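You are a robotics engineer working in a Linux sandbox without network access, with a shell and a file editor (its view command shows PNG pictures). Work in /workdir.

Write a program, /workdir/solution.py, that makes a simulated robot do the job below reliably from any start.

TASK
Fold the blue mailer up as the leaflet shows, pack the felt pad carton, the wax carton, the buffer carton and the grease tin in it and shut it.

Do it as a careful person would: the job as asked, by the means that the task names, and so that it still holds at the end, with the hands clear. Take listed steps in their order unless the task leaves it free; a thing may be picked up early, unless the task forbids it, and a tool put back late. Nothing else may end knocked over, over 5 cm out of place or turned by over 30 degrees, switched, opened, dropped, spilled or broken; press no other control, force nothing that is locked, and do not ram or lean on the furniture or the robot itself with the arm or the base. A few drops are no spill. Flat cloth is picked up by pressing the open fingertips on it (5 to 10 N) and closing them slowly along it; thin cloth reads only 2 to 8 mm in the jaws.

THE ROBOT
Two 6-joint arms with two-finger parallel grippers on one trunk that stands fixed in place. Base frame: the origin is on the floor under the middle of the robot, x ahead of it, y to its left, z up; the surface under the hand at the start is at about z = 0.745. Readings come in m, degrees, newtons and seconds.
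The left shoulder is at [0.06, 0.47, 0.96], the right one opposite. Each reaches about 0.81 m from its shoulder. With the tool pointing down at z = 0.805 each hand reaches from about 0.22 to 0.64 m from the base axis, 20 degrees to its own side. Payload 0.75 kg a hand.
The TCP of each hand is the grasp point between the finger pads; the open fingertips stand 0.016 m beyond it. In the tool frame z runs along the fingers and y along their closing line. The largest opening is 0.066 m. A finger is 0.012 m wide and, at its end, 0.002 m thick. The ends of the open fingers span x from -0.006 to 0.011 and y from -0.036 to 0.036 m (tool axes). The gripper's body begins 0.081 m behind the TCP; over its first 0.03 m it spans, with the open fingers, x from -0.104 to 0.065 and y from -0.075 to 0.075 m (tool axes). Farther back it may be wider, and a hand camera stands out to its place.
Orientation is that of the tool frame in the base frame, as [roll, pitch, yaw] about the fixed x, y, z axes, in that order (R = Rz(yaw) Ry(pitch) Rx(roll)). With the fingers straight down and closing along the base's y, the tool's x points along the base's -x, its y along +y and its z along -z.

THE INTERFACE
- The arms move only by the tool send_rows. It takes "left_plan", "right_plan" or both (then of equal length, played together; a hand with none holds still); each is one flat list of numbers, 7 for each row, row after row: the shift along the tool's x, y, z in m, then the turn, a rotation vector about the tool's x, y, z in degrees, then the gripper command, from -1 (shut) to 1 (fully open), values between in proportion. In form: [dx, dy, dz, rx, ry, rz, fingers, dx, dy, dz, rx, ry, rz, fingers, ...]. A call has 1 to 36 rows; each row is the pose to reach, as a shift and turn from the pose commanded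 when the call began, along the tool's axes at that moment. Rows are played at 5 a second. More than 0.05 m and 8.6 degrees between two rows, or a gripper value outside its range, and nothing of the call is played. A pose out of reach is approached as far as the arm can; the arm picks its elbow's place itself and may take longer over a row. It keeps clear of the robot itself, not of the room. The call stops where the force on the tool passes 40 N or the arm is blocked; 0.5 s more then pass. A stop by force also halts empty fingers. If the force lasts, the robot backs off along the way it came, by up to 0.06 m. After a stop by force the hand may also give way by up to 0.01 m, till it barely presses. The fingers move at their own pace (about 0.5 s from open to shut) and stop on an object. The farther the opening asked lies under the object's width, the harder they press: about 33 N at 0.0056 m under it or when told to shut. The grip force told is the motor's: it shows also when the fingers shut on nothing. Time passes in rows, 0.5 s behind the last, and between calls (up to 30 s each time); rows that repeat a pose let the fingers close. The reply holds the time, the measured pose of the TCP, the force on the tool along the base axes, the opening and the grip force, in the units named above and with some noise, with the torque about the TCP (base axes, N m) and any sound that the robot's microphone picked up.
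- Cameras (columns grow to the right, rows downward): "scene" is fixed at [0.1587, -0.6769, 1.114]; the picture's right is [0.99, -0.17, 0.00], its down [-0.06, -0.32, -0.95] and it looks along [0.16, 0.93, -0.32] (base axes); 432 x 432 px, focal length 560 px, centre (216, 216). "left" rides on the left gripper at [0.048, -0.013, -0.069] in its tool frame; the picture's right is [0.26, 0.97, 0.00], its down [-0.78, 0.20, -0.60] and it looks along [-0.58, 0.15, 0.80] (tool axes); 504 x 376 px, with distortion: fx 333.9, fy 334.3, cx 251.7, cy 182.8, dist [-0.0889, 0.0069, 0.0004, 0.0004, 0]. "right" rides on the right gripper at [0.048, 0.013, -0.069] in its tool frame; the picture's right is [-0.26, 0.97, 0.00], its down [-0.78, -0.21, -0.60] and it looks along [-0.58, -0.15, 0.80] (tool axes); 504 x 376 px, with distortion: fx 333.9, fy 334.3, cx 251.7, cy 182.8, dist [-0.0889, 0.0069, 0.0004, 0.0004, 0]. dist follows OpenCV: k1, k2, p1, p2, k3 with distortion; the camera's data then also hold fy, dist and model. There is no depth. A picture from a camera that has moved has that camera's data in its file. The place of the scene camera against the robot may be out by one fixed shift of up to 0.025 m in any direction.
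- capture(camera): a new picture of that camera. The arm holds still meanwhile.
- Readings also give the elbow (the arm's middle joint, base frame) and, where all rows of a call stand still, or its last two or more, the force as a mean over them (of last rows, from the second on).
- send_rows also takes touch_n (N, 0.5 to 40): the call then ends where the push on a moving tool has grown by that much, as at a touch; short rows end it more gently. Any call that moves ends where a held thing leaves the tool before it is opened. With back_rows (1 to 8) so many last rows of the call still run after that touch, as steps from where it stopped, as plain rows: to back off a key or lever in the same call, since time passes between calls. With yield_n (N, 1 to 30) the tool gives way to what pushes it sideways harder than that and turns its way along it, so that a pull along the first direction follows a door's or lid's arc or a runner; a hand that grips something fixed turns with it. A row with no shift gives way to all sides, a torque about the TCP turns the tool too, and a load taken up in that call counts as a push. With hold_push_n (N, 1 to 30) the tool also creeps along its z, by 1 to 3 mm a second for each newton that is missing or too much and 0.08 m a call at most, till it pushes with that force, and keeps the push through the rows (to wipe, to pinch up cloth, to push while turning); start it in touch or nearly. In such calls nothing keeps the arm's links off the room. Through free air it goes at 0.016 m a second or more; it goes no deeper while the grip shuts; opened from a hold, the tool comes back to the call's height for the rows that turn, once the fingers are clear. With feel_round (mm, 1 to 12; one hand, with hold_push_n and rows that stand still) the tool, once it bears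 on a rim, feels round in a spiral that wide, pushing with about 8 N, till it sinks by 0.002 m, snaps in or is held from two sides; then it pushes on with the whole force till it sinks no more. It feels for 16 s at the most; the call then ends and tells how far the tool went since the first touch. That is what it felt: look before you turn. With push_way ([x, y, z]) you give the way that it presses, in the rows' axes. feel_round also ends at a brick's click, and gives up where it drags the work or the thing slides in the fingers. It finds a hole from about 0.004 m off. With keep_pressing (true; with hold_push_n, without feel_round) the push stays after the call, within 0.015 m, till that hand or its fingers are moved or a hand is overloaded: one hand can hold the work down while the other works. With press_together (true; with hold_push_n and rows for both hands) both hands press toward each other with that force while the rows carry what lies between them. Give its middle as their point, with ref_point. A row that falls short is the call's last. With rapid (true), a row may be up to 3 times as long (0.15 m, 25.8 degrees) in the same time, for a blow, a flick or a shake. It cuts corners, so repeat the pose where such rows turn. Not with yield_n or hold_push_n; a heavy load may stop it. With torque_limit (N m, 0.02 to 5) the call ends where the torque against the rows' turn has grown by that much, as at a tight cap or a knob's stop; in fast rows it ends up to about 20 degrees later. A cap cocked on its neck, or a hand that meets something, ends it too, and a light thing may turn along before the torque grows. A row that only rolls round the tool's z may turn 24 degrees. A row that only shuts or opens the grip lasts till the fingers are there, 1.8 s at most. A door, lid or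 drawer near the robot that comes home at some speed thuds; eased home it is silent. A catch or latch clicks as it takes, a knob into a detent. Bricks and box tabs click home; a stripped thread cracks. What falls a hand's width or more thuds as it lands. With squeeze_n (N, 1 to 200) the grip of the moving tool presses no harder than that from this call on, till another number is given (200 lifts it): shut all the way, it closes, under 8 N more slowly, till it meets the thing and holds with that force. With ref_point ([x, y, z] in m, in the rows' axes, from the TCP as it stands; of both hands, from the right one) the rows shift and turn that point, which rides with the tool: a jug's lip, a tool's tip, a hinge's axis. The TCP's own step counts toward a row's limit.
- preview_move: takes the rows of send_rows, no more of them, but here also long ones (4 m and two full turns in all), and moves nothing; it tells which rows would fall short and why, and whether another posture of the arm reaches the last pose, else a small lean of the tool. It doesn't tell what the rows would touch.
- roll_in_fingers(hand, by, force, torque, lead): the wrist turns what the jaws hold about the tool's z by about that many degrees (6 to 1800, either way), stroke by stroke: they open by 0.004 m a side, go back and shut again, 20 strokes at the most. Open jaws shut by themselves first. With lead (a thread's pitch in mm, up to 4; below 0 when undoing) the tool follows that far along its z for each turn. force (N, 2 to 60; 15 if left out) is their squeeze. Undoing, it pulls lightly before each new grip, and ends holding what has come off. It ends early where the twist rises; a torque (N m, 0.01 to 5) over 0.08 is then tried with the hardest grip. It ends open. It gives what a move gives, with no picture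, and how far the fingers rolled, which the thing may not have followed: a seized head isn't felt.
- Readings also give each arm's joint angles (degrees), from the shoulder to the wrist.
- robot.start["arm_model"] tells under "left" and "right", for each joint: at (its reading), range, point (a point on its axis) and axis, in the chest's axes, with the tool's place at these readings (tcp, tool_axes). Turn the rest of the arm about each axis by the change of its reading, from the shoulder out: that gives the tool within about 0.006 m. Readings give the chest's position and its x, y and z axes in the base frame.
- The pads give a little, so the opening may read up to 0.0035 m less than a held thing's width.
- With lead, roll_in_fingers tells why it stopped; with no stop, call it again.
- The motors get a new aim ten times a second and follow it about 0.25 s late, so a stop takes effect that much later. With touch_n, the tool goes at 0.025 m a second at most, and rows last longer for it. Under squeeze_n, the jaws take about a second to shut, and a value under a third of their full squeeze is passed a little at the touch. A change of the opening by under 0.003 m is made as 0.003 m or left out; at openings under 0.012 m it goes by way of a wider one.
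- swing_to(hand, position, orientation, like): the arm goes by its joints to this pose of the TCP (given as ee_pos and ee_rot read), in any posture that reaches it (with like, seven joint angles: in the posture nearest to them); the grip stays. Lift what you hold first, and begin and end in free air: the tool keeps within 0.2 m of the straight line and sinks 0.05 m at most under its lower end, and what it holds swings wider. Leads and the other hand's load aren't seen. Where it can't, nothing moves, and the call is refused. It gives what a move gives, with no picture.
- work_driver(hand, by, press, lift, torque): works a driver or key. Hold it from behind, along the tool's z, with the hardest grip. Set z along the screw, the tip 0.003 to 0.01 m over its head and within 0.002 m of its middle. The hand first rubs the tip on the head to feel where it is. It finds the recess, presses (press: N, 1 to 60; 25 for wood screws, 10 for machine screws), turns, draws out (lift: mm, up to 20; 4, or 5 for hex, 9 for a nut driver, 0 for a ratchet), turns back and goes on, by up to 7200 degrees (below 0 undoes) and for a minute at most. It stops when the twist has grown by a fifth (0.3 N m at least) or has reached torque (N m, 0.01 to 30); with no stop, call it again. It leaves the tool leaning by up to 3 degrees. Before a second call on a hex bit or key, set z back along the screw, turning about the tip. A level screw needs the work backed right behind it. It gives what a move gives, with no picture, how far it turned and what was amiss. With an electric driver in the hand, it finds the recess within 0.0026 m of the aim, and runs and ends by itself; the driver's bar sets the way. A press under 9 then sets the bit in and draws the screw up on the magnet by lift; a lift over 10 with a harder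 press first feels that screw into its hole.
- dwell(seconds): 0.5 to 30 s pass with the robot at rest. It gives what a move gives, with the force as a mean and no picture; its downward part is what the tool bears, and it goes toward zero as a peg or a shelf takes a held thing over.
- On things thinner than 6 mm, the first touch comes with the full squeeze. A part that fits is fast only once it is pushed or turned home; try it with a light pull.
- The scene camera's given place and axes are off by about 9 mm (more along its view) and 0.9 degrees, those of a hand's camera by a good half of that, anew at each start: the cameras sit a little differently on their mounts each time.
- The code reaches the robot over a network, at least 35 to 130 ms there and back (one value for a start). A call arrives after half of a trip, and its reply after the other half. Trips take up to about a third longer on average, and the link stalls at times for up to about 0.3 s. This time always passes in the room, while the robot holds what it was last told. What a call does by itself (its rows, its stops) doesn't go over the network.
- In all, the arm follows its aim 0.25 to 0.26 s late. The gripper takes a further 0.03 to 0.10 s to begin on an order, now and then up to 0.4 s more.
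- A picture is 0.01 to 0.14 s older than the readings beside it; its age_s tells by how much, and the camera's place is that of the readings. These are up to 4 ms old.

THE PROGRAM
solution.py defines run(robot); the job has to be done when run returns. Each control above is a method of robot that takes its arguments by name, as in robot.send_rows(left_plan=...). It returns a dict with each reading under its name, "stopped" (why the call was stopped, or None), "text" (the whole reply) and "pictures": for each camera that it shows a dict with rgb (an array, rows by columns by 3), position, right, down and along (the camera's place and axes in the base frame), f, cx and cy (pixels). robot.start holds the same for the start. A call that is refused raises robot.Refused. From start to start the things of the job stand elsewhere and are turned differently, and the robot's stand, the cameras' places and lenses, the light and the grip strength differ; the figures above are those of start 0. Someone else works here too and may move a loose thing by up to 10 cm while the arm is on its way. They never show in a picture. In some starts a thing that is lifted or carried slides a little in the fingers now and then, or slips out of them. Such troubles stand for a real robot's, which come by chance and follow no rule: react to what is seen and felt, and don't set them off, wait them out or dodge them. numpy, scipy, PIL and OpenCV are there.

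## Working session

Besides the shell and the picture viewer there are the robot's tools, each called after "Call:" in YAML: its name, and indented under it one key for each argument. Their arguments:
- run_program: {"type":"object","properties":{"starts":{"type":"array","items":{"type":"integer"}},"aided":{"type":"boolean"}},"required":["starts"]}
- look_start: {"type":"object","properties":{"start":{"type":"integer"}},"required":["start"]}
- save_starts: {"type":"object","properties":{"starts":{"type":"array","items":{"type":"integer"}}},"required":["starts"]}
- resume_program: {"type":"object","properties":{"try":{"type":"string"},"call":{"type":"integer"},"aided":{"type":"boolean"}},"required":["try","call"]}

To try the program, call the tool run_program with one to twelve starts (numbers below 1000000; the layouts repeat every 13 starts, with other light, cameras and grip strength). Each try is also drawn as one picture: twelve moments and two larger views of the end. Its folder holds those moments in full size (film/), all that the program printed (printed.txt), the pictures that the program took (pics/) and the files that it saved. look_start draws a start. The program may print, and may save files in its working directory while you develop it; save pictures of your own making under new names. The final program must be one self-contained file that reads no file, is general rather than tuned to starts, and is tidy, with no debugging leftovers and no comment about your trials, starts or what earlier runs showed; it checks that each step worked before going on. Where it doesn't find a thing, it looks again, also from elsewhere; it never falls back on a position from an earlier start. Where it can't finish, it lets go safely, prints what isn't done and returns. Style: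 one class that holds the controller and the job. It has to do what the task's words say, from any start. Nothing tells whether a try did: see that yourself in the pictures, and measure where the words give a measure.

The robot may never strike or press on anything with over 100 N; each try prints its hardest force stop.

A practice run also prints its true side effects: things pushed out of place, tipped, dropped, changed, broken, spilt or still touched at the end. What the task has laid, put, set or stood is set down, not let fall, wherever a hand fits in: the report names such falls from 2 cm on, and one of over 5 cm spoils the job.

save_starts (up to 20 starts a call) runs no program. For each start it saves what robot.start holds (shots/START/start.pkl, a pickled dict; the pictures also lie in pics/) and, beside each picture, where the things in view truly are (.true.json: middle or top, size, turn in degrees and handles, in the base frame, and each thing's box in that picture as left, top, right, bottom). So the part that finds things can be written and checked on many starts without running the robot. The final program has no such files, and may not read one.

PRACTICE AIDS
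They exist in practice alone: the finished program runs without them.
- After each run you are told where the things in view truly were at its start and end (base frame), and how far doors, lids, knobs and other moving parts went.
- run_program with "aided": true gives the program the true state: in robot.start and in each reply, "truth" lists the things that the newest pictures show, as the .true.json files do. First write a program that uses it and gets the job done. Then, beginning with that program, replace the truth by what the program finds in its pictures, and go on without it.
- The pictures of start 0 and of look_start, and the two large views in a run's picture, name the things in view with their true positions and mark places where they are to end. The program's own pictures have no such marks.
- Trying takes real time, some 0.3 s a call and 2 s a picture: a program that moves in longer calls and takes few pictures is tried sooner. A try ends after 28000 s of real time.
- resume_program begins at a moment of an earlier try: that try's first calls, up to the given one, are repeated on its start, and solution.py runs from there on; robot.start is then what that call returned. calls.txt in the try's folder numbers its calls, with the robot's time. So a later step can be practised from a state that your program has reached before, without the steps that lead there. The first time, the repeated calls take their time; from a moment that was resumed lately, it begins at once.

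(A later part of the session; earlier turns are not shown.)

```bash
cd /workdir; cat s/40_plan.py s/45_vision.py
```

```text
    # ---- planning ----

    def stage(self, point, turns, opening=0.0, finger=0, push=None, force=(0, 0, 0), touch=(), angles=None, back=0,
              facing=0.35, place=None):
        """One stop on a hand's way: the tool poses to choose from that put a fingertip at a point.

        All is in the mailer's frame, or in that of another place. finger is 0 for the middle, or a direction for the finger lying that way.
        With push, the tip's face that looks that way comes to the point. back draws the hand back along its fingers.
        """
        turns = np.reshape(turns, (-1, 3, 3))
        tips, cost = turns @ [2, 0, 16 + back], 0
        if np.any(finger):
            tips = tips + turns[..., 1] * np.sign(turns[..., 1] @ finger)[:, None] * (opening / 2 + 1)
        if push is not None:
            depth = np.abs(push @ turns[..., :2]) @ [6, 1 if np.any(finger) else opening / 2 + 2]
            tips = tips + depth[:, None] * push
            cost = (np.maximum(facing - turns[..., 2] @ push, 0) / 0.07) ** 2
        heading = self.about(2, (self.place if place is None else place)[2])
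        return dict(position=self.to_base(point - tips, place), axes=heading @ turns, opening=opening,
                    force=heading @ force, touch=touch, angles=angles, cost=cost)

    def choose(self, hand, stages, onward=False, rigid=False):
        """The cheapest run of tool poses through the stages: clear of things, off the joints' ends, smooth."""
        before, total, trail = self.joints[hand][None], np.zeros(1), []
        for stage in stages:
            joints = np.vstack([self.joints_for(hand, stage["position"], stage["axes"], wrist) for wrist in (1, -1)])
            margin = np.minimum(joints - JOINT_RANGE[0], JOINT_RANGE[1] - joints).min(1)
            margin = np.minimum(margin, np.abs(joints[:, 4]) - 6)
            kept = np.flatnonzero(margin > 3)
            if not len(kept):
                raise RuntimeError(f"the {hand} arm cannot reach there")
            joints, margin, kept = joints[kept], margin[kept], kept % len(stage["axes"])
            fingers = body = touched = np.full(len(joints), 99.0)
            if stage["touch"] is not None:
                fingers, body, touched = self.room(hand, joints, stage["opening"],
                                                   self.surroundings(hand, stage["angles"], stage["touch"]))
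            cost = sum((np.maximum(wanted - gap, 0) / scale) ** 2 for gap, wanted, scale in (
                (fingers, 8, 3), (body, 20, 5), (touched, 0, 2), (margin, 15, 5), (-np.abs(joints[:, 3]), -110, 30)))
            cost = cost + np.broadcast_to(stage["cost"], len(stage["axes"]))[kept]
            steps = cdist(joints, before, "sqeuclidean") + 1e4 * (joints[:, None, 4] * before[:, 4] < 0)
            steps = total + (steps / 200 + (steps / 1200) ** 3 if trail or onward else np.sqrt(steps) / 100)
            if rigid and trail:
                steps = steps + 1e6 * (kept[:, None] != trail[-1][0])
            total = cost + steps.min(1)
            best = np.argsort(total)[:1500]
            total, before = total[best], joints[best]
            trail.append((kept[best], before, steps.argmin(1)[best], np.minimum(fingers + 5, body)[best]))
        index, way, gaps = total.argmin(), [], []
        for stage, (kept, joints, parents, gap) in zip(stages[::-1], trail[::-1]):
            way.insert(0, (stage["position"][kept[index]], stage["axes"][kept[index]], stage["opening"], stage["force"],
                           joints[index]))
            gaps.insert(0, gap[index])
            index = parents[index]
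        self.note(hand, way, gaps, total.min())
        return way

    def travel(self, hand, target, rest=1):
        """Takes the hand through free air to a pose, round whatever stands in the way."""
        opening, ends = target[2], np.array([self.joints[hand], target[4]])
        clouds = self.surroundings(hand)

        def gap(joints):
            fingers, body, _ = self.room(hand, joints, max(opening, self.opening[hand]), clouds)
            tips, tools = self.pose_of(hand, joints)
            height = tips[:, 2] + 16 * tools[:, 2, 2] - opening / 2 * np.abs(tools[:, 2, 1]) - TABLE
            return np.minimum(np.minimum(fingers, body), height)

        def line(a, b):
            return np.linspace(a, b, int(np.abs((b - a) * [2, 2, 1.5, 1, 1, 0.7]).max() / 4) + 2)

        shares = self.random.uniform(-0.1, 1.1, (300, 1))
        nodes = ends[0] + shares * (ends[1] - ends[0]) + self.random.normal(size=(300, 6)) * [15, 15, 15, 20, 20, 30]
        tips, tools = self.pose_of(hand, ends)
        backed = [self.joints_for(hand, tips - out * tools[..., 2] + [0, 0, up], tools, ends)
                  for out, up in ((40, 0), (0, 40), (60, 60), (120, 0), (0, 140))]
        nodes = np.vstack([*backed, nodes - [0, 15, 0, 0, 0, 0]])
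        nodes = nodes[((nodes > JOINT_RANGE[0] + 5) & (nodes < JOINT_RANGE[1] - 5)).all(1) & (np.abs(nodes[:, 4]) > 15)]
        nodes = np.vstack([ends, nodes[gap(nodes) > 25]])
        lengths = np.linalg.norm((nodes[:, None] - nodes[None]) * [2, 2, 1.5, 1, 1, 0.7], axis=-1) + 5
        lengths += 60 * (nodes[:, None, 4] * nodes[:, 4] < 0)
        allowed, checked = np.minimum(np.r_[gap(ends) - 2, np.full(len(nodes) - 2, 20)], 20), set()
        while True:
            parents = dijkstra(lengths, False, 1, return_predecessors=True)[1]
            route = [0]
            while route[-1] != 1:
                route.append(parents[route[-1]])
            legs = [leg for leg in zip(route, route[1:]) if leg not in checked]
            if not legs or len(checked) > 400:
                break
            for a, b in legs:
                joints = line(nodes[a], nodes[b])
                steps = np.arange(len(joints))
                short = np.minimum(np.minimum(allowed[a] + steps, allowed[b] + steps[::-1]), 20) - gap(joints)
                lengths[a, b] = lengths[b, a] = lengths[a, b] + 100 * max(short.max(), 0)
                checked.add((a, b))
        rows = []
        for a, b in zip(route, route[1:]):
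            for joints in line(nodes[a], nodes[b])[:0:-2][::-1]:
                if abs(joints[4]) > 8 or nodes[a, 4] * nodes[b, 4] > 0:
                    if joints[4] * (rows[-1][0] if rows else self.joints[hand])[4] < 0:
                        self.play(hand, rows, 0)
                        self.swing(hand, joints)
                        rows = []
                    rows.append((joints, opening, np.zeros(3)))
        self.play(hand, rows, rest)

    def leaning(self, toward, spread=90, tilts=(0, 61)):
        """The tool turns whose fingers lean within a range of tilts and near a heading."""
        fingers = self.turns[:, :, 2]
        tilt = np.degrees(np.arccos(np.clip(-fingers[:, 2], -1, 1)))
        aside = (np.degrees(np.arctan2(fingers[:, 1], fingers[:, 0])) - toward + 180) % 360 - 180
        return self.turns[(tilt >= tilts[0] - 0.1) & (tilt <= tilts[1] + 0.1) & ((np.abs(aside) <= spread) | (tilt < 1))]

    def forking(self, toward, tilts, sways=(0,), twists=(0,)):
        """The tool turns whose closing line runs toward a heading, tilted along it and swayed about it."""
        return np.array([self.about(2, toward + twist) @ self.about(1, -tilt) @ self.about(0, sway) @ self.lean(0, 0, roll)
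                         for twist in twists for tilt in tilts for sway in sways for roll in (90, -90)])

    def note(self, *what):
        pass

    # ---- seeing ----

    def view(self, camera, data=None):
        """A picture with its lens, and its camera's given pose: in the tool's frame for a camera on a hand."""
        data = data or self.robot.capture(camera=camera)["pictures"][camera]
        position, axes = np.array(data["position"]) * 1000, np.c_[data["right"], data["down"], data["along"]]
        if camera in HANDS:
            origin, frame = self.read_pose(camera)
            position, axes = (position - origin) @ frame, frame.T @ axes
        rgb = cv2.GaussianBlur(data["rgb"].astype("f"), (0, 0), 1.0)
        if camera not in self.balance:
            self.find_balance(camera, rgb)
        return dict(camera=camera, pose=(position, axes), joints=self.read_joints(camera) if camera in HANDS else None,
                    rgb=rgb * self.balance.get(camera, np.float32(1)), dist=np.array(data.get("dist", [0.0] * 5)),
                    lens=np.array([[data["f"], 0, data["cx"]], [0, data.get("fy", data["f"]), data["cy"]], [0, 0, 1]]))

    @staticmethod
    def grow(mask, by):
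        """A mask widened by so many pixels, or narrowed where that is below 0."""
        disc = cv2.getStructuringElement(cv2.MORPH_ELLIPSE, (2 * abs(by) + 1,) * 2)
        return (cv2.dilate if by > 0 else cv2.erode)(mask.astype(np.uint8), disc) > 0

    @staticmethod
    def largest(mask, share=1.0):
        """The patches of a mask that have at least a share of the largest one's area."""
        _, labels, stats, _ = cv2.connectedComponentsWithStats(mask.astype(np.uint8))
        areas = np.r_[0, stats[1:, cv2.CC_STAT_AREA]]
        return mask & (areas >= share * areas.max())[labels]

    def find_balance(self, camera, rgb):
        """Finds a camera's white balance from the table round the blank, if the picture shows enough of it."""
        bright, coolness = rgb.max(2) > 70, np.log((rgb[..., 2] + 4) / (rgb[..., 0] + 4))
        wood = np.percentile(coolness[bright], 15)
        blank = self.largest(bright & (coolness > wood + 0.95))
        table = self.grow(blank, 20) & ~self.grow(blank, 5) & bright & (coolness < wood + 0.3)
        if blank.sum() > 2500 and table.sum() > 800:
            colour = np.median(rgb[table], 0)
            self.balance[camera] = (TABLE_TINT * colour[1] / colour).astype("f")

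    def camera_pose(self, view):
        position, axes = view["pose"]
        error = self.mount[view["camera"]]
        position, axes = position + error[:3], axes @ Rotation.from_rotvec(error[3:], degrees=True).as_matrix()
        if view["joints"] is None:
            return position, axes
        origin, frame = self.pose_of(view["camera"], view["joints"])
        return origin + frame @ position, frame @ axes

    def rays(self, view, mask, most=None):
        """The directions, in the camera's frame, of the pixels of a mask, or of a sample of them."""
        pixels = np.argwhere(mask)[:, ::-1].astype(float)
        pixels = np.vstack([self.random.permutation(pixels)[:most] if most else pixels, [0, 0]])
        rays = np.c_[cv2.undistortPoints(pixels[:, None], view["lens"], view["dist"])[:, 0], np.ones(len(pixels))][:-1]
        return rays / np.linalg.norm(rays, axis=1)[:, None]

    def land(self, view, rays, height):
        """Where rays meet the level plane at a height over the table."""
        position, axes = self.camera_pose(view)
        rays = rays @ axes.T
        return position[:2] + rays[:, :2] * ((TABLE + height - position[2]) / np.minimum(rays[:, 2], -1e-3))[:, None]

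    def sort_pixels(self, view):
        """Masks of the blue card, of bare wood, and of the pixels near anything else, such as the robot."""
        red, _, blue = np.moveaxis(view["rgb"], 2, 0)
        card, wood = blue - 1.5 * red > 10, (red - 1.2 * blue > 6) & (red > 65)
        return card, wood, self.grow(self.grow(~card & ~wood, -3), 7)

    def sample_mailer(self, view, flat=False):
        """Adds to a picture the rays by which it judges a model: on edges, on the card, and beside the card."""
        card, wood, foreign = self.sort_pixels(view)
        card = self.largest(card, 0.25)
        red, _, blue = np.moveaxis(view["rgb"], 2, 0)
        layers = np.dstack([(blue - red) / 2 + 128, 0 * red if flat else 70 * np.log(blue / 8 + 1)])
        edges = cv2.Canny(layers.clip(0, 255).astype(np.uint8), 20, 40, L2gradient=True) > 0
        edges &= self.grow(card, 3) & ~foreign & (self.grow(self.grow(wood, -5), 9) | (not flat))
        edges[:3] = edges[-3:] = edges[:, :3] = edges[:, -3:] = False
        beside = self.grow(self.grow(wood, -4) & self.grow(card, 45), 2)
        view["rays"] = [self.rays(view, mask, most) for mask, most in ((edges, 600), (self.grow(card, -2), 300), (beside, 300))]
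        return view

    def mailer_faces(self, view, flat=False):
        """The corners, in the base frame, of that face of each panel which is turned to a camera."""
        if flat:
            return [self.to_base(np.c_[outline, [CARD] * len(outline)]) for outline in [*self.outlines.values(), *STRIPS]]
        eye, faces = self.to_mailer(self.camera_pose(view)[0]), []
        for name, (turn, shift) in self.fold(self.angles).items():
            height = CARD * ((eye - shift) @ turn[:, 2] > CARD / 2)
            faces.append(self.outlines[name] @ turn[:, :2].T + height * turn[:, 2] + shift)
        return np.split(self.to_base(np.vstack(faces)), np.cumsum([len(face) for face in faces])[:-1])

    def misfit(self, view, faces, solid=False):
        """By how many pixels each of a picture's rays is at odds with convex faces; if solid, with their outline."""
        position, axes = self.camera_pose(view)
        corners = (np.vstack(faces) - position) @ axes
        counts = np.array([len(face) for face in faces])
        first = np.cumsum(counts) - counts
        following = np.arange(len(corners)) + 1
        following[first + counts - 1] = first
        normals = np.cross(corners[first + 1] - corners[first], corners[first + 2] - corners[first])
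        heights = (normals * corners[first]).sum(1)
        sides = np.cross(corners[following], corners) * np.repeat(np.sign(heights), counts)[:, None]
        sides *= view["lens"][0, 0] / np.linalg.norm(sides, axis=1)[:, None]
        edge, inside, outside = (np.maximum.reduceat(sides @ rays.T, first) for rays in view["rays"])
        if solid:
            edge = edge.min(0)
        else:
            depth = np.abs(heights[:, None] / (normals @ view["rays"][0].T + 1e-9))
            cover = np.where(edge < -1.5, depth, np.inf).min(0)
            edge = np.where(depth < cover + 8, edge, 99)
            edge = np.take_along_axis(edge, np.abs(edge).argmin(0)[None], 0)[0]
        return np.r_[edge, np.maximum(inside.min(0), 0), np.maximum(-outside.min(0), 0)]

    def mailer_misfit(self, views, flat=False):
        return np.concatenate([self.misfit(view, self.mailer_faces(view, flat), flat) for view in views])

    @staticmethod
    def fit(knobs, residuals, scales):
        """Robust least squares over knobs (holder, key, expected value, spread), with ever stricter tolerances."""
        expected, spread = np.array([knob[2:] for knob in knobs], float).T
        for scale in scales:
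            base, slopes = residuals(), []
            for holder, key, _, _ in knobs:
                holder[key] += 0.01
                slopes.append(np.clip((residuals() - base) / 0.01, -30, 30))
                holder[key] -= 0.01
            slopes = np.array(slopes)
            weighted = slopes / (1 + (base / scale) ** 2) ** 2 / (4 + scale ** 2)
            away = np.array([holder[key] for holder, key, _, _ in knobs]) - expected
            steps = np.linalg.solve(weighted @ slopes.T + np.diag(spread ** -2), -weighted @ base - away / spread ** 2)
            for (holder, key, _, _), step in zip(knobs, steps):
                holder[key] += step

    @staticmethod
    def discord(residuals, cap=5):
        """The share of rays that do not agree with a model."""
        return np.minimum(np.abs(residuals) / cap, 1).mean() if len(residuals) else 1.0

    def camera_knobs(self, camera):
        if camera == "scene":
            return [(self.mount[camera], k, 0, 15 if k < 3 else 1) for k in range(6)]
        return ([(self.mount[camera], k, 0, 4 if k < 3 else 0.4) for k in range(6)]
                + [(self.offset[camera], k, 0, spread) for k, spread in enumerate((2, 2, 2, 4, 3, 4))])

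    def place_knobs(self, place, spread=50):
        return [(place, k, place[k], spread) for k in range(3)]

    def find_blank(self, views):
        """Searches pictures for the flat blank, at any heading; tells whether it is there."""
        best, middle = (1.0, self.place), np.vstack(list(self.panel_points.values())).mean(0)
        for view in views:
            spots = self.land(view, self.rays(view, self.largest(self.sort_pixels(view)[0]), 500), CARD)
            for heading in range(-180, 180, 30) if len(spots) else ():
                self.place = np.r_[np.median(spots, 0) - (self.about(2, heading) @ middle)[:2], heading]
                self.fit(self.place_knobs(self.place, 200), lambda: self.mailer_misfit([view], True), (60, 40, 30, 20, 12, 8))
                best = min(best, (self.discord(self.mailer_misfit(views, True), 25), self.place), key=lambda pair: pair[0])
        self.place = best[1]
        return best[0] < 0.5

    def observe(self, views, hinges=()):
        """Fits the mailer's place and angles to pictures, where the hinges named may be anywhere; tells if all agrees."""
        place, angles, outcomes = self.place, self.angles, []

        def residuals():
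            return self.mailer_misfit(views)

        def trial(name, angle):
            self.angles[name] = angle
            return self.discord(residuals(), 10) + abs(angle - angles[name]) / 20000

        areas = [{**view, "rays": [view["rays"][0][:0], *view["rays"][1:]]} for view in views]
        for turn in (None, 0, -30, 30):
            self.place, self.angles = place + [0, 0, turn or 0], dict(angles)
            if turn is not None:
                self.fit(self.place_knobs(self.place, 100), lambda: self.mailer_misfit(areas), (80, 80, 60, 60, 40, 40, 25, 15, 8, 5))
            for name in hinges:
                lowest = -24.0 if self.angles[PANELS[name][0]] > 30 else 0.0
                self.angles[name] = min([angles[name], *np.arange(lowest, 121, 6)], key=lambda angle: trial(name, angle))
            knobs = [(self.angles, name, angle, 5 if name in hinges else 0.2 + min(abs(angle), 20) / 10)
                     for name, angle in self.angles.items() if name != "base"]
            self.fit(self.place_knobs(self.place) + knobs, residuals, (12, 8, 5, 3, 2, 1.5, 1.5))
            outcomes.append((self.discord(residuals()), self.place, self.angles))
            if outcomes[-1][0] < 0.16:
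                break
        discord, self.place, self.angles = min(outcomes, key=lambda outcome: outcome[0])
        return discord < 0.3

    def lookouts(self, hand, point, distances, toward=0, spread=180, slants=(0, 45)):
        """A stage whose poses show a point (x, y, and its height if any) clear of the fingers, seen toward a heading."""
        eye, lens = self.eye[hand]
        sight = lens @ [0, -0.2, 1] / np.hypot(0.2, 1)
        looks = self.turns @ sight
        slant = np.degrees(np.arccos(np.clip(-looks[:, 2], -1, 1)))
        aside = (np.degrees(np.arctan2(looks[:, 1], looks[:, 0])) - toward + 180) % 360 - 180
        turns = self.turns[(slant >= slants[0]) & (slant <= slants[1]) & (np.abs(aside) <= spread) & (self.turns[:, 2, 2] < -0.45)]
        points = np.vstack([turns @ ([2, 0, 16] - eye - distance * sight) for distance in distances])
        return self.stage(points + [*point, 0][:3], np.tile(turns, (len(distances), 1, 1)), OPEN, place=(0, 0, 0))

    def look_from(self, hand, stage):
        """Takes a hand to one of a stage's poses, and a picture from there once the arm is at rest."""
        self.travel(hand, self.choose(hand, [stage])[0])
        self.play(hand, [(self.joints[hand], OPEN, np.zeros(3))], 1)
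        return self.view(hand)

    def calibrate(self, count):
        """Finds how the joints' readings and the cameras are off, from pictures of the flat blank; tells if all agree."""
        views = [self.sample_mailer(self.view("scene"), True)]
        for hand in HANDS:
            stage = self.lookouts(hand, self.to_base([20, -40 * (hand == "right"), 0])[:2], (220, 280, 350, 430), slants=(0, 55))
            joints = self.joints_for(hand, stage["position"], stage["axes"], 1)
            kept = np.flatnonzero(((joints > JOINT_RANGE[0] + 15) & (joints < JOINT_RANGE[1] - 15)).all(1)
                                  & (joints[:, 4] > 20) & (np.abs(joints[:, 3]) < 100))
            kept = self.random.permutation(kept)[:600]
            kept = kept[np.minimum(*self.room(hand, joints[kept], OPEN, self.surroundings(hand))[:2]) > 60]
            chosen = [self.joints[hand]]
            for _ in range(count):
                apart = np.linalg.norm((joints[kept, None] - chosen) * [2, 2, 2, 1, 1, 0.7], axis=-1).min(1)
                chosen.append(joints[kept[apart.argmax()]])
            for _ in range(count):
                nearest = 1 + np.argmin([np.abs(each - self.joints[hand]).max() for each in chosen[1:]])
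                self.travel(hand, (None, None, OPEN, None, chosen.pop(nearest)), 3)
                views.append(self.sample_mailer(self.view(hand), True))
                own = [view for view in views if view["camera"] == hand]
                self.fit(self.camera_knobs(hand), lambda: self.mailer_misfit(own, True), (40, 25, 15, 8, 4))
            self.park(hand, 400)
        views.append(self.sample_mailer(self.view("scene"), True))
        knobs = self.place_knobs(self.place) + [knob for camera in self.mount for knob in self.camera_knobs(camera)]
        self.fit(knobs, lambda: self.mailer_misfit(views, True), (30, 15, 8, 4, 2, 1.5, 1, 1, 1))
        return max(self.discord(self.mailer_misfit([view], True)) for view in views) < 0.25

    def park(self, hand, distance=340, panel="base"):
        """Takes a hand to its own side, out of the other's way, where its camera overlooks the mailer and a panel."""
        turn, shift = self.fold(self.angles)[panel]
        point = self.to_base(0.75 * (turn @ self.panel_points[panel].mean(0) + shift)) - [0, 0, TABLE]
        stage = self.lookouts(hand, point, (distance, distance + 40), -90 * SIDE[hand], 50, (30, 52))
        self.travel(hand, self.choose(hand, [stage])[0], 3)

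    def survey(self, *hinges):
        """Finds how the mailer stands, with all cameras; looks again from farther off if it is not made out."""
        for distance in (340, 400, 460):
            free = [hand for hand in HANDS if hand != self.holder]
            for hand in free:
                self.park(hand, distance, *hinges[-1:])
            views = [self.sample_mailer(self.view(camera)) for camera in ("scene", *free)]
            if self.observe(views, hinges):
                return
        raise RuntimeError("the mailer is not made out")
```

```bash
cd /workdir; cat s/50_job.py | head -260
```

```text
    # ---- holding and folding ----

    def approach(self, hand, target):
        """Takes a hand to where it begins to take hold, and makes sure that the mailer has not been moved."""
        self.travel(hand, target)
        place, angles = self.place, self.angles
        self.observe([self.sample_mailer(self.view(camera)) for camera in ("scene", self.other(hand))])
        moved = np.abs(self.place - place) > [8, 8, 4]
        if moved.any():
            raise RuntimeError("the mailer has been moved")
        self.place, self.angles = place, angles

    def pinch(self, hand, least, most, squeeze=200):
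        """Shuts the fingers on something of such a thickness."""
        self.grip(hand, 0, 3 if squeeze > 30 else 6, squeeze)
        self.show(hand, 'pinch')
        if not least <= self.last[f"{hand}_width"] * 1000 <= most:
            raise RuntimeError(f"the {hand} hand did not get hold")

    def pin_base(self, hand, u, wall, angle):
        """Presses the base on the table at about this u, clear of a wall that is to swing to an angle."""
        spots = [(u + aside, SIDE[hand] * v, CARD) for aside in (-4, 4) for v in (50, 62)]
        turns = self.leaning(-80 * SIDE[hand], 40, (20, 61))
        points, turns = np.repeat(spots, len(turns), 0), np.tile(turns, (len(spots), 1, 1))
        way = self.choose(hand, [self.stage(points + [0, 0, up], turns, push=DOWN, back=back, angles=None if up else {wall: angle})
                                 for up, back in ((30, 50), (8, 0), (0, 0))])
        self.approach(hand, way[0])
        self.follow(hand, way[1:2], pace=20)
        self.follow(hand, [(*way[2][:3], 20 * DOWN)], pace=5, rest=2)

    def clamp(self, hand, press=16):
        """Grips the front wall from above and presses it down, which holds the mailer and keeps that wall upright."""
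        turns = self.forking(0, [0], range(-50, 51, 10))
        turns = turns[SIDE[hand] * turns[:, 1, 2] < -0.3]
        points = np.repeat([[-63, SIDE[hand] * v, 48] for v in (30, 40)], len(turns), 0)
        turns = np.tile(turns, (2, 1, 1))
        way = self.choose(hand, [self.stage(points, turns, 44, back=back, touch=["front wall"]) for back in (60, 0)])
        self.approach(hand, way[0])
        self.follow(hand, way[1:])
        self.pinch(hand, 0.5, 5)
        self.nudge(hand, force=(0, 0, -press), rest=2)
        self.angles["front wall"] = 90

    def drag(self, hand, place):
        """Slides the mailer, which the hand holds, to another place."""
        position, axes = self.pose_of(hand, self.joints[hand])
        point, press, targets = self.to_mailer(position), self.force[hand], []
        for share in np.linspace(0, 1, 6)[1:]:
            between = self.place + share * (np.array(place) - self.place)
            targets.append((self.to_base(point, between), self.about(2, between[2] - self.place[2]) @ axes,
                            self.opening[hand], np.zeros(3)))
        self.nudge(hand, force=(0, 0, 0), rest=0)
        self.follow(hand, targets, pace=15, rest=2)
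        self.place = np.array(place, float)
        self.nudge(hand, force=press, rest=2)

    def release(self, hand, back=60, up=40):
        """Lifts a hand off and draws it back along its fingers, as far as the arm can."""
        position, axes = self.pose_of(hand, self.joints[hand])
        for share in (1, 0.7, 0.4, 0.1):
            ends = (position + [0, 0, 8], position + [0, 0, up] - share * back * axes[:, 2])
            rows = self.rows_along(hand, [(end, axes, self.opening[hand], np.zeros(3)) for end in ends], 25)
            if rows:
                self.play(hand, rows, 0)
                return

    def slide(self, hand, place, goal, spots, height, press, touch=()):
        """Presses both open fingertips on a flat thing, at one of the spots, and drags it from its place to a goal (x, y).

        The fingertips creep on it, so they move briskly, and a little farther than the thing is to go.
        """
        pairs = [((u, v, height), turn) for u, v, toward in spots for turn in self.forking(toward, [0], range(-40, 41, 10))]
        points, turns = (np.array(part) for part in zip(*pairs))
        shift = np.r_[goal - place[:2], 0] @ self.about(2, place[2])
        pull = DOWN + 0.4 * shift / np.linalg.norm(shift)
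        stops = ((0, 45, 0), (0, 8, 0), (0, 0, DOWN), (0.1, 0, pull), (1.1, 0, pull), (1.1, 0, pull), (1.1, 4, 0), (1.1, 45, 0))
        way = self.choose(hand, [self.stage(points + share * shift + [0, 0, up], turns, 58, 0, DOWN, np.full(3, press) * push,
                                            None if share else touch, place=place) for share, up, push in stops], rigid=True)
        self.travel(hand, way[0])
        self.follow(hand, way[1:2], pace=20)
        self.follow(hand, way[2:3], pace=5)
        self.follow(hand, way[3:], pace=36, rest=0)

    def nudging_spot(self, by):
        """Where a fingertip starts in order to turn the blank that way round, its heading, and the blank's pivot."""
        if by > 0:
            return np.array([72, 212, 0]), 180, np.array([40, -80, 0])
        if self.angles["back wall"] < 10:
            return np.array([200, 163, 0]), -90, np.array([-70, 0, 0])
        return np.array([-72, 212, 0]), 0, np.array([15, -60, 0])

    def turned_place(self, by):
        pivot = self.nudging_spot(by)[2]
        return np.r_[self.to_base(pivot - self.about(2, by) @ pivot)[:2], self.place[2] + by]

    def turn_blank(self, by):
        """Turns the blank by sliding a fingertip along the table against its edge."""
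        start, heading, pivot = self.nudging_spot(by)
        points = [start + [0, 0, z] for z in (40, 6, -2)]
        points += [self.about(2, angle) @ (start - pivot) + pivot for angle in np.linspace(0, by + 2.5 * np.sign(by), 4)[1:]]
        way = self.choose("left", [self.stage(point, self.leaning(heading + 180, 90, (10, 41)), push=DOWN, facing=0,
                                              force=1.5 * DOWN * (point[2] < 1))
                                   for point in points + [points[-1] + [0, 0, 40]]], rigid=True)
        self.touch_table("left", way, DOWN)
        self.follow("left", way[3:], pace=10, rest=0)
        self.place = self.turned_place(by)

    def touch_table(self, hand, way, finger):
        """Comes down onto the table along a way, and tells by how much the fingertip stays above where it should."""
        self.travel(hand, way[0])
        self.follow(hand, way[1:2])
        self.settle(hand)
        self.follow(hand, way[2:3], pace=4, rest=2)
        axes = way[2][1]
        return self.fingertip(hand, np.sign(axes[:, 1] @ self.about(2, self.place[2]) @ finger))[2]

    def pry_ear(self, hand, end, push):
        """Presses a fingertip against the edge of a flat ear and lifts it by friction, so that a finger fits under."""
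        sign, u = SIDE[hand], 90 if end == "back" else -90
        outward, turns = np.array([0, sign, 0.0]), self.forking(-90 * sign, [7], range(-20, 21, 10))

        def stages(floor):
            stops = [(162.5, 40, 0, 0), (162.5, 6, 0, 0), (162.5, -2, 0, -2), (157, floor, push, -1)]
            stops += [(100 + 57 * np.cos(angle), floor + 57 * np.sin(angle), push, 2) for angle in np.radians(range(7, 36, 7))]
            return [self.stage(np.array([u, sign * v, z]), turns, OPEN, outward, force=[0, 0, up] - inward * outward)
                    for v, z, inward, up in stops + [(168, 42, 0, 0), (168, 70, 0, 0)]]

        floor = self.touch_table(hand, self.choose(hand, stages(0), rigid=True), outward)
        way = self.choose(hand, stages(floor), onward=True, rigid=True)
        self.follow(hand, way[3:4], pace=3, rest=2)
        self.show(hand, 'floor %.1f' % floor)
        self.follow(hand, way[4:-2], rest=0)
        self.show(hand, 'pried')
        self.follow(hand, way[-2:], rest=0)

    def lift_wall(self, hand, end, far):
        """Slides one finger under a raised ear and on under its wall, and carries the wall up past square."""
        sign, ahead, name = SIDE[hand], 1 if end == "back" else -1, f"{end} wall"
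        touch = [name, f"{hand} {end} ear", "lid", f"{hand} wing"]
        low, slanted = self.forking(-90 * sign, [56], twists=(-10, 0, 10)), self.leaning(-90 * sign, 25, (50, 81))

        def stages(floor):
            stops = [self.stage(np.array([ahead * u, sign * v, z]), low, OPEN, DOWN, force=force * DOWN, touch=touch)
                     for u, v, z, force in ((102, 180, 50, 0), (102, 166, 6, 0), (102, 166, -2, 2), (102, 160, floor + 2, 0),
                                            (111, 120, floor + 1, 0), (116, 96, floor + 1, 0), (117, 80, floor + 4, 0))]
            for angle in [*np.linspace(15, far, 8), *np.linspace(far, far / 2 - 12, 4)[1:]]:
                reach = np.interp(angle, [15, 45], [117, 131 if end == "back" else 118])
                point, push = self.underside(name, ahead * reach, sign * np.interp(angle, [15, 45], [80, 72]), {name: angle})
                across, going = np.abs(slanted[..., 1] @ push), len(stops) < 15
                stops.append(self.stage(point, slanted[across > 0.93 * across.max()], OPEN, -push, touch=touch,
                                        force=going * push * (0.045 * angle + 0.75),
                                        angles={name: angle if going else max(angle, far / 2)}))
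            return stops

        floor = self.touch_table(hand, self.choose(hand, stages(0)), DOWN)
        way = self.choose(hand, stages(floor)[3:], onward=True)
        self.follow(hand, way[:4], pace=10, rest=0)
        self.show(hand, 'under %.1f' % floor)
        self.follow(hand, way[4:], rest=0)
        self.release(hand, 110, 10)
        self.angles[name] = 0.55 * far - 10

    def set_wall(self, hand, end):
        """Pushes a wall far over inward, so that it stays upright. The holder makes way for the lid."""
        sign, ahead, name = SIDE[hand], 1 if end == "back" else -1, f"{end} wall"
        start, turns, stages = self.angles[name], self.leaning(-90 * sign - 40 * sign * ahead, 50, (20, 81)), []
        angles = [start - 12, *np.linspace(start, 120, 6), 130, 140, 150, 157]
        for angle in angles:
            point, push = self.underside(name, ahead * 116, sign * np.interp(angle, [55, 120], [88, 70]), {name: angle})
            force = max(min(angle - start, 0.45 * angle + 7.5), 0) / 8.5
            toward_hinge = np.cross(push, [0, -ahead, 0]) * np.interp(angle, [70, 110, 140, 175], [0.3, 0.9, 0.6, 0.1])
            if not stages:
                stages.append(self.stage(point, turns, push=push, back=70, facing=0))
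            stages.append(self.stage(point, turns, push=push, force=force * (push + toward_hinge), touch=[name],
                                     angles={name: np.clip(angle, start, 150)}, facing=np.interp(angle, [50, 120], [0, 0.3])))
        way = self.choose(hand, stages)
        self.travel(hand, way[0])
        self.follow(hand, way[1:8], pace=8)
        self.show(hand, 'at 120')
        if end == "back":
            self.let_go(150)
        self.follow(hand, way[8:], pace=5, rest=2)
        self.show(hand, 'at 150')
        self.follow(hand, [(*stop[:3], stop[3] * share) for stop, share in zip(way[-2:1:-1], np.linspace(0.6, 0, 9))], rest=0)
        self.release(hand, 90, 10)
        self.angles[name] = 78

    def fold_ear(self, hand, side, end):
        """Sweeps an ear in, far past square, so that it stays near square when it springs back."""
        name, sign = f"{side} {end} ear", SIDE[side]
        spot = (93.5 if end == "back" else -93.5, sign * 143)
        start = self.angles[name]
        turns = self.leaning(-90 * sign, 100, (15, 61))
        point, push = self.underside(name, *spot, {name: start - 25})
        stages = [self.stage(point, turns, push=push, back=back, facing=-0.3) for back in (45, 0)]
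        for angle in np.linspace(start, 155, 11):
            point, push = self.underside(name, *spot, {name: angle})
            stages.append(self.stage(point, turns, push=push, force=push * max(angle, 0) / 50, touch=[name],
                                     angles={name: angle}, facing=np.interp(angle, [0, 120], [0, 0.35])))
        way = self.choose(hand, stages)
        self.travel(hand, way[0])
        self.follow(hand, way[1:])
        self.follow(hand, [(*stop[:3], np.zeros(3)) for stop in way[::-1]], pace=20, rest=0)
        self.angles[name] = 80

    def push_panel(self, hand, name, spot, start, end, turns, force=0.0, at=None):
        """Pushes a panel with the shut fingers from one angle to another, and comes back the same way."""
        stages = []
        for angle in np.linspace(start, end, int(abs(end - start) / 15) + 2):
            point, push = self.underside(at or name, *spot, {name: angle})
            if not stages:
                stages.append(self.stage(point, turns, push=push, back=40, facing=0))
            stages.append(self.stage(point, turns, push=push, force=push * force * (angle - start) / (end - start),
                                     touch=[at or name], angles={name: max(angle, self.angles[name])}, facing=0.1))
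        way = self.choose(hand, stages)
        self.travel(hand, way[0])
        self.follow(hand, way[1:])
        self.follow(hand, [(*stop[:3], np.zeros(3)) for stop in way[::-1]], pace=20, rest=0)

    def chain(self, side, outer, top=0, inner=0):
        return {f"{side} outer wall": outer, f"{side} wall top": top, f"{side} inner wall": inner}

    def lift_side(self, side):
        """The holding hand raises the mailer to let a finger under one side, which is then bent up as a whole."""
        hand, sign, name = side, SIDE[side], f"{side} inner wall"
        inward, turns = np.array([0, -sign, 0.0]), self.forking(-90 * sign, [30, 37], range(-30, 31, 10))
        stages = [self.stage([-30, sign * v, 14], turns, OPEN, -inward) for v in (262, 226)]
        for lift, reach in ((12, 224), (22, 222), (34, 220), (46, 218), (58, 216), (70, 215), (82, 215)):
            angles = self.chain(side, lift)
            point, push = self.underside(name, -30, sign * reach, angles)
            stages.append(self.stage(point - push * max(48 - lift, 0) / 4, turns, OPEN, -inward, None, 2 * push,
                                     list(angles), angles))
        way = self.choose(hand, stages)
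        self.travel(hand, way[0])
        holder = self.other(hand)
        far = 105 if self.angles[f"{holder} outer wall"] > 80 else 238
        by = sign * np.degrees(34 / (far + 238))
        self.nudge(holder, force=(0, 0, 0), rest=0)
        self.rock(holder, by, 0, (0, -sign * far, 0))
        self.follow(hand, way[1:3])
        self.rock(holder, -by, 0, (0, -sign * far, 0))
        self.nudge(holder, force=(0, 0, -16))
        self.follow(hand, way[3:])
        self.follow(hand, [(*way[-3][:3], np.zeros(3))], pace=20, rest=0)
        self.nudge(hand, -70 * inward, pace=20, rest=0)
        self.angles.update(self.chain(side, 40))

    def crease_side(self, side):
        """Pushes a side over close to its wall top, and draws it down outward so that this crease is set hard."""
        hand, sign, name = side, SIDE[side], f"{side} inner wall"
        inward, toward = np.array([0, -sign, 0.0]), -90 * sign
        touch = [*self.chain(side, 0), f"{side} front ear", f"{side} back ear"]
        turns = self.forking(toward, [30, 37, 45], range(-30, 31, 10), range(-20, 21, 10))
        stages = []
        for outer, top, reach, opening, force in (
                (14, 0, 255, 0, (0, 0)), (18, 0, 228, 0, (0, 0)), (30, 0, 224, 0, (0, 1)), (44, 0, 220, 0, (1, 1)),
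                (58, 0, 210, 10, (1, 0)), (70, 0, 198, 24, (2, 0)), (80, 0, 191, 36, (2, 0)), (90, 0, 190, 36, (4, 0)),
                (91, 15, 190, 36, (10, -3)), (91, 35, 190, 36, (10, -7)), (91, 58, 190, 36, (6, -10)),
                (78, 76, 190, 36, (1, -12)), (62, 94, 190, 36, (2, -12)), (48, 108, 190, 36, (3, -12)),
                (34, 120, 190, 36, (3, -12)), (40, 70, 190, 36, (0, 0)), (30, 40, 200, 36, (0, 0))):
```

```bash
cd /workdir; sed -n 261,450p s/50_job.py
```

```text
            angles = self.chain(side, outer, top)
            point, push = self.underside(name, -20, sign * reach, angles)
            stages.append(self.stage(point, turns if len(stages) < 5 else self.forking(toward, [37, 45], range(-30, 31, 10)),
                                     opening, inward, push if len(stages) > 3 else None, force[0] * inward + [0, 0, force[1]],
                                     touch, angles if len(stages) > 3 else self.chain(side, 60), facing=-1))
        way = self.choose(hand, stages)
        self.travel(hand, way[0])
        self.follow(hand, way[1:8])
        self.nudge(self.other(hand), force=-6 * inward + [0, 0, -20], rest=0)
        self.follow(hand, way[8:11], pace=4)
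        self.nudge(self.other(hand), force=-2 * inward + [0, 0, -14], rest=0)
        self.follow(hand, way[11:15], pace=5)
        self.follow(hand, way[15:])
        self.angles.update(self.chain(side, 42, 58))

    def roll_side(self, side):
        """One finger stands the outer wall up while the other rolls the inner wall down; both end pinching them."""
        hand, sign = side, SIDE[side]
        inward, toward, sways = np.array([0, -sign, 0.0]), -90 * sign, range(-30, 31, 10)
        touch = [*self.chain(side, 0), f"{side} front ear", f"{side} back ear"]
        stages = []
        for v, height, tilt, opening, outer, top, inner, push in (
                (210, 45, 55, 66, 42, 58, 0, 0), (175, 34, 55, 66, 52, 62, 0, 1), (140, 24, 55, 66, 68, 70, 0, 2),
                (118, 24, 55, 66, 78, 80, 0, 3), (105.5, 24, 52, 66, 90, 78, 0, 6), (105.5, 20, 40, 62, 90, 88, 15, 4),
                (105.5, 16, 30, 58, 90, 88, 25, 3), (105.5, 15, 20, 50, 90, 88, 38, 2), (105.5, 15, 10, 40, 90, 88, 50, 1),
                (105.5, 15, 2, 32, 90, 88, 60, 0), (105.5, 15, -4, 26, 90, 88, 66, 0)):
            stages.append(self.stage(np.array([0, sign * v, height]), self.forking(toward, [tilt], sways), opening, -inward,
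                                     None, push * inward - [0, 0, 3 * (inner > 0)], touch if stages else (),
                                     self.chain(side, outer, top, inner)))
        way = self.choose(hand, stages)
        self.travel(hand, way[0])
        self.follow(hand, way[1:], pace=8)
        self.grip(hand, 0, 3)

    def click_side(self, side):
        """Rolls the pinch outward, which lifts the tabs over the base; then rocks it lightly till they click home."""
        self.play(side, [(self.read_joints(side), 0, 4 * DOWN)])
        for squeeze, rocks in ((200, [(6, 4)]), (14, [(4, 3), (-7, 6), (-5, 8), (-4, 8), (6, 3)]),
                               (9, [(5, 3), (-5, 6), (-5, 8), (5, 3)])):
            self.grip(side, 0, 4, squeeze)
            for by, press in rocks:
                if self.clicked:
                    return
                self.rock(side, -SIDE[side] * by, press)
                self.show(side, 'sq%d rock%d' % (squeeze, by))

    def rock(self, hand, by, press, pivot=None):
        """Rolls the hand about the mailer's u axis, round a pivot or round its own fingertips."""
        position, axes = self.pose_of(hand, self.joints[hand])
        heading = self.about(2, self.place[2])
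        turn = heading @ self.about(0, by) @ heading.T
        pivot = position + axes @ [2, 0, 16] if pivot is None else self.to_base(pivot)
        self.follow(hand, [(pivot + turn @ (position - pivot), turn @ axes, 0, np.array([0, 0, -press]))], rest=2)

    def clamp_ear(self, hand):
        """Grips a back ear and presses it down, which holds the mailer and keeps the back wall upright."""
        name, sign = f"{hand} back ear", SIDE[hand]
        turns = self.forking(-90 * sign, [0, 10, 20], range(-50, 51, 10), [-10, 0, 10])
        start, end = (self.underside(name, 100, sign * 146, angles)[0] for angles in ({}, {"back wall": 91}))
        way = self.choose(hand, [self.stage(start, turns, 36, back=back, touch=[name, f"{hand} front ear"]) for back in (50, 0)])
        self.travel(hand, way[0])
        self.follow(hand, way[1:])
        self.pinch(hand, 0.5, 8)
        self.nudge(hand, end - start, force=(-3, 0, -8), pace=4, rest=2)

    def beside(self, hand, twists=(0,)):
        """The tool turns that come at the standing lid from a hand's own side, closing across it."""
        return self.forking(0, [0], [-SIDE[hand] * sway for sway in range(50, 91, 10)], twists)

    def clamp_side(self, hand, press=16):
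        """Grips a locked side wall and presses it down, clear of where the flap and the wings are to come."""
        turns = self.forking(-90 * SIDE[hand], [0], range(-50, 51, 10))
        turns = turns[turns[:, 0, 2] > 0.3]
        way = self.choose(hand, [self.stage(np.array([-22, SIDE[hand] * 100.4, 46]), turns, 40, back=back,
                                            touch=self.chain(hand, 0), angles={"flap": 70}) for back in (60, 0)])
        self.approach(hand, way[0])
        self.follow(hand, way[1:])
        self.pinch(hand, 5, 14)
        self.nudge(hand, force=(0, 0, -press), rest=2)

    def bend(self, hand, name, spot, slants, end, lean=0, force=0):
        """Creases a panel of the lid: it lies between the fingers, whose tips pinch its hinge, and turns with them."""
        fingers = self.about(2, np.array(slants)) @ -np.array([*PANELS[name][2], 0])
        flat = np.array([np.c_[np.cross([0, 0, up], along), [0, 0, up], along] for along in fingers for up in (1, -1)])
        start, lid, stages = self.angles[name], self.angles["lid"], []
        for share, opening, back in ((0, OPEN, 85), (0, OPEN, 0), *((share, 0, 0) for share in np.linspace(0, 1, 7)),
                                     (1, 24, 0), (0.8, 40, 40), (0.7, 40, 85)):
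            angles = {name: start + share * (end - start), "lid": lid + share * (lean - lid)}
            turn, shift = self.fold({**self.angles, **angles})[name]
            stages.append(self.stage(turn @ [*spot, CARD / 2] + shift, turn @ flat, opening, back=back, angles=angles,
                                     force=(force * (share > 0) * (opening == 0), 0, 0), touch=[name, "lid"]))
        way = self.choose(hand, stages, rigid=True)
        self.travel(hand, way[0])
        self.follow(hand, way[1:2])
        self.grip(hand, 0, 3)
        self.follow(hand, way[3:9])
        self.grip(hand, 24)
        self.follow(hand, way[10:], pace=20)
        self.angles[name] = 0.55 * end

    def flatten(self, hand, name, spot, turns, force):
        """One finger sweeps a panel of the lid round while the other goes behind the lid; then both pinch it flat."""
        front = np.array([-1.0, 0, 0])
        point, push = self.underside(name, *spot, {name: 10})
        stages = [self.stage(point, turns, 10, front, back=back) for back in (50, 0)]
        for angle, opening, share in ((40, 25, 0), (60, 40, 0.5), (80, 52, 1), (100, 52, 1), (118, 46, 1), (135, 38, 0.5),
                                      (150, 29, 0), (162, 20, 0)):
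            point, push = self.underside(name, *spot, {name: angle})
            stages.append(self.stage(point, turns, opening, front, None, push * force * share, [name, "lid"], {name: angle}))
        way = self.choose(hand, stages)
        self.travel(hand, way[0])
        self.follow(hand, way[1:])
        self.grip(hand, 0, 3)
        self.show(hand, 'flat')
        self.follow(hand, [(*stop[:3], np.zeros(3)) for stop in way[:2:-1]], pace=20, rest=0)
        self.release(hand, 60, 10)
        self.angles[name] = 95

    def fold_flap(self, hand):
        sign = SIDE[hand]
        self.bend(hand, "flap", (245, sign * 25), [sign * slant for slant in (10, 20, 30, 40, 50)], 90, -5, 3)
        self.flatten(hand, "flap", (287, sign * 15), self.forking(0, [0], [-sign * sway for sway in range(0, 61, 10)]), 6)

    def fold_wing(self, hand):
        name, sign = f"{hand} wing", SIDE[hand]
        self.bend(hand, name, (183, sign * 90.5), [-sign * slant for slant in (0, 10, 20, 30)], 70)
        self.flatten(hand, name, (195, sign * 132), self.beside(hand, (-10, 0, 10)), 4)

    def press_ridge(self, hand, press=16):
        """Holds the mailer by the outer edge of a side wall, which leaves the lid free to shut."""
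        turns = self.forking(0, [0], [-SIDE[hand] * sway for sway in (30, 40)])
        point = np.array([0, SIDE[hand] * 104.5, 68.5])
        way = self.choose(hand, [self.stage(point + [0, 0, up], turns, OPEN, back=back, touch=self.chain(hand, 0))
                                 for up, back in ((10, 50), (8, 0), (0, 0))])
        self.approach(hand, way[0])
        self.follow(hand, way[1:2], rest=1)
        self.settle(hand)
        self.follow(hand, [(*way[2][:3], np.array([0, 0, -press]))], pace=5, rest=2)

    def shut_lid(self, hand):
        """The fingers pinch lid and flap toward each other and swing them down; then the lid is pressed home."""
        stages, far, start = [], np.array([1.0, 0, 0]), self.angles["lid"]
        steps = [(start - 8, start - 38, OPEN, 0), (start, start - 38, OPEN, 0), (start, start - 36, 22, 0)]
        steps += [(lid, lid - 34, 22, 1.5) for lid in np.linspace(start, 70, 6)[1:]]
        for lid, tilt, opening, force in steps + [(71, 15, 32, 3), (72, 0, OPEN, 4), (81, 0, OPEN, 6), (90, 0, OPEN, 9)]:
            point, push = self.underside("lid", 215, SIDE[hand] * 10, {"lid": lid})
            turns = self.forking(0, [tilt], [-SIDE[hand] * sway for sway in range(0, 61, 10)])
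            if not stages:
                stages.append(self.stage(point, turns, opening, far, back=60))
            stages.append(self.stage(point, turns, opening, far, None, force * push, ["lid", "flap"],
                                     {"lid": max(lid, start), "flap": 95 if opening > 40 else 110}))
        way = self.choose(hand, stages)
        self.travel(hand, way[0])
        self.follow(hand, way[1:4], pace=8, rest=3)
        self.follow(hand, way[4:], pace=8)
        for press in (14, 20):
            self.nudge(hand, force=(0, 0, -press), rest=2)
            self.show(hand, 'home')

    def carry(self, name):
        """Takes one of the goods by its top, lightly, and sets it down on its spot in the mailer."""
        hand, (length, width, _), place = "right", GOODS[name], self.things[name]
        flips = range(0, 360, 30 if length == width else 180)
        held = self.forking(90, [0], range(-40, 41, 10))
        taken, held = np.vstack([self.about(2, flip) @ held for flip in flips]), np.tile(held, (len(flips), 1, 1))
        low, slot = self.footing(place) + 7, np.array([*SLOTS[name], CARD + 7])
        stages = [self.stage(np.array([0, 0, z]), taken, opening, back=back, touch=[name], place=place)
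                  for z, opening, back in ((low + 20, width + 18, 30), (low, width + 18, 0), (105, width, 0))]
        stages += [self.stage(slot + [0, 0, up], held, opening, touch=[name])
                   for up, opening in ((95, width), (25, width), (0, width), (0, width + 8), (30, width + 8), (95, width + 8))]
        way = self.choose(hand, stages, rigid=True)
        self.travel(hand, way[0])
        self.settle(hand)
        self.follow(hand, way[1:2], rest=2)
        self.pinch(hand, width - 5, width + 3, 7)
        del self.obstacles[name]
        self.carried, shut = name, [(*stop[:2], 0, *stop[3:]) for stop in way]
        self.follow(hand, shut[2:3], pace=20, rest=0)
        self.travel(hand, shut[3])
        self.follow(hand, shut[4:5])
        self.settle(hand)
        self.follow(hand, [(*shut[5][:3], DOWN)], pace=6, rest=2)
        self.show(hand, 'down')
        self.carried = None
        self.grip(hand, width + 8)
        self.follow(hand, way[7:], rest=0)
```

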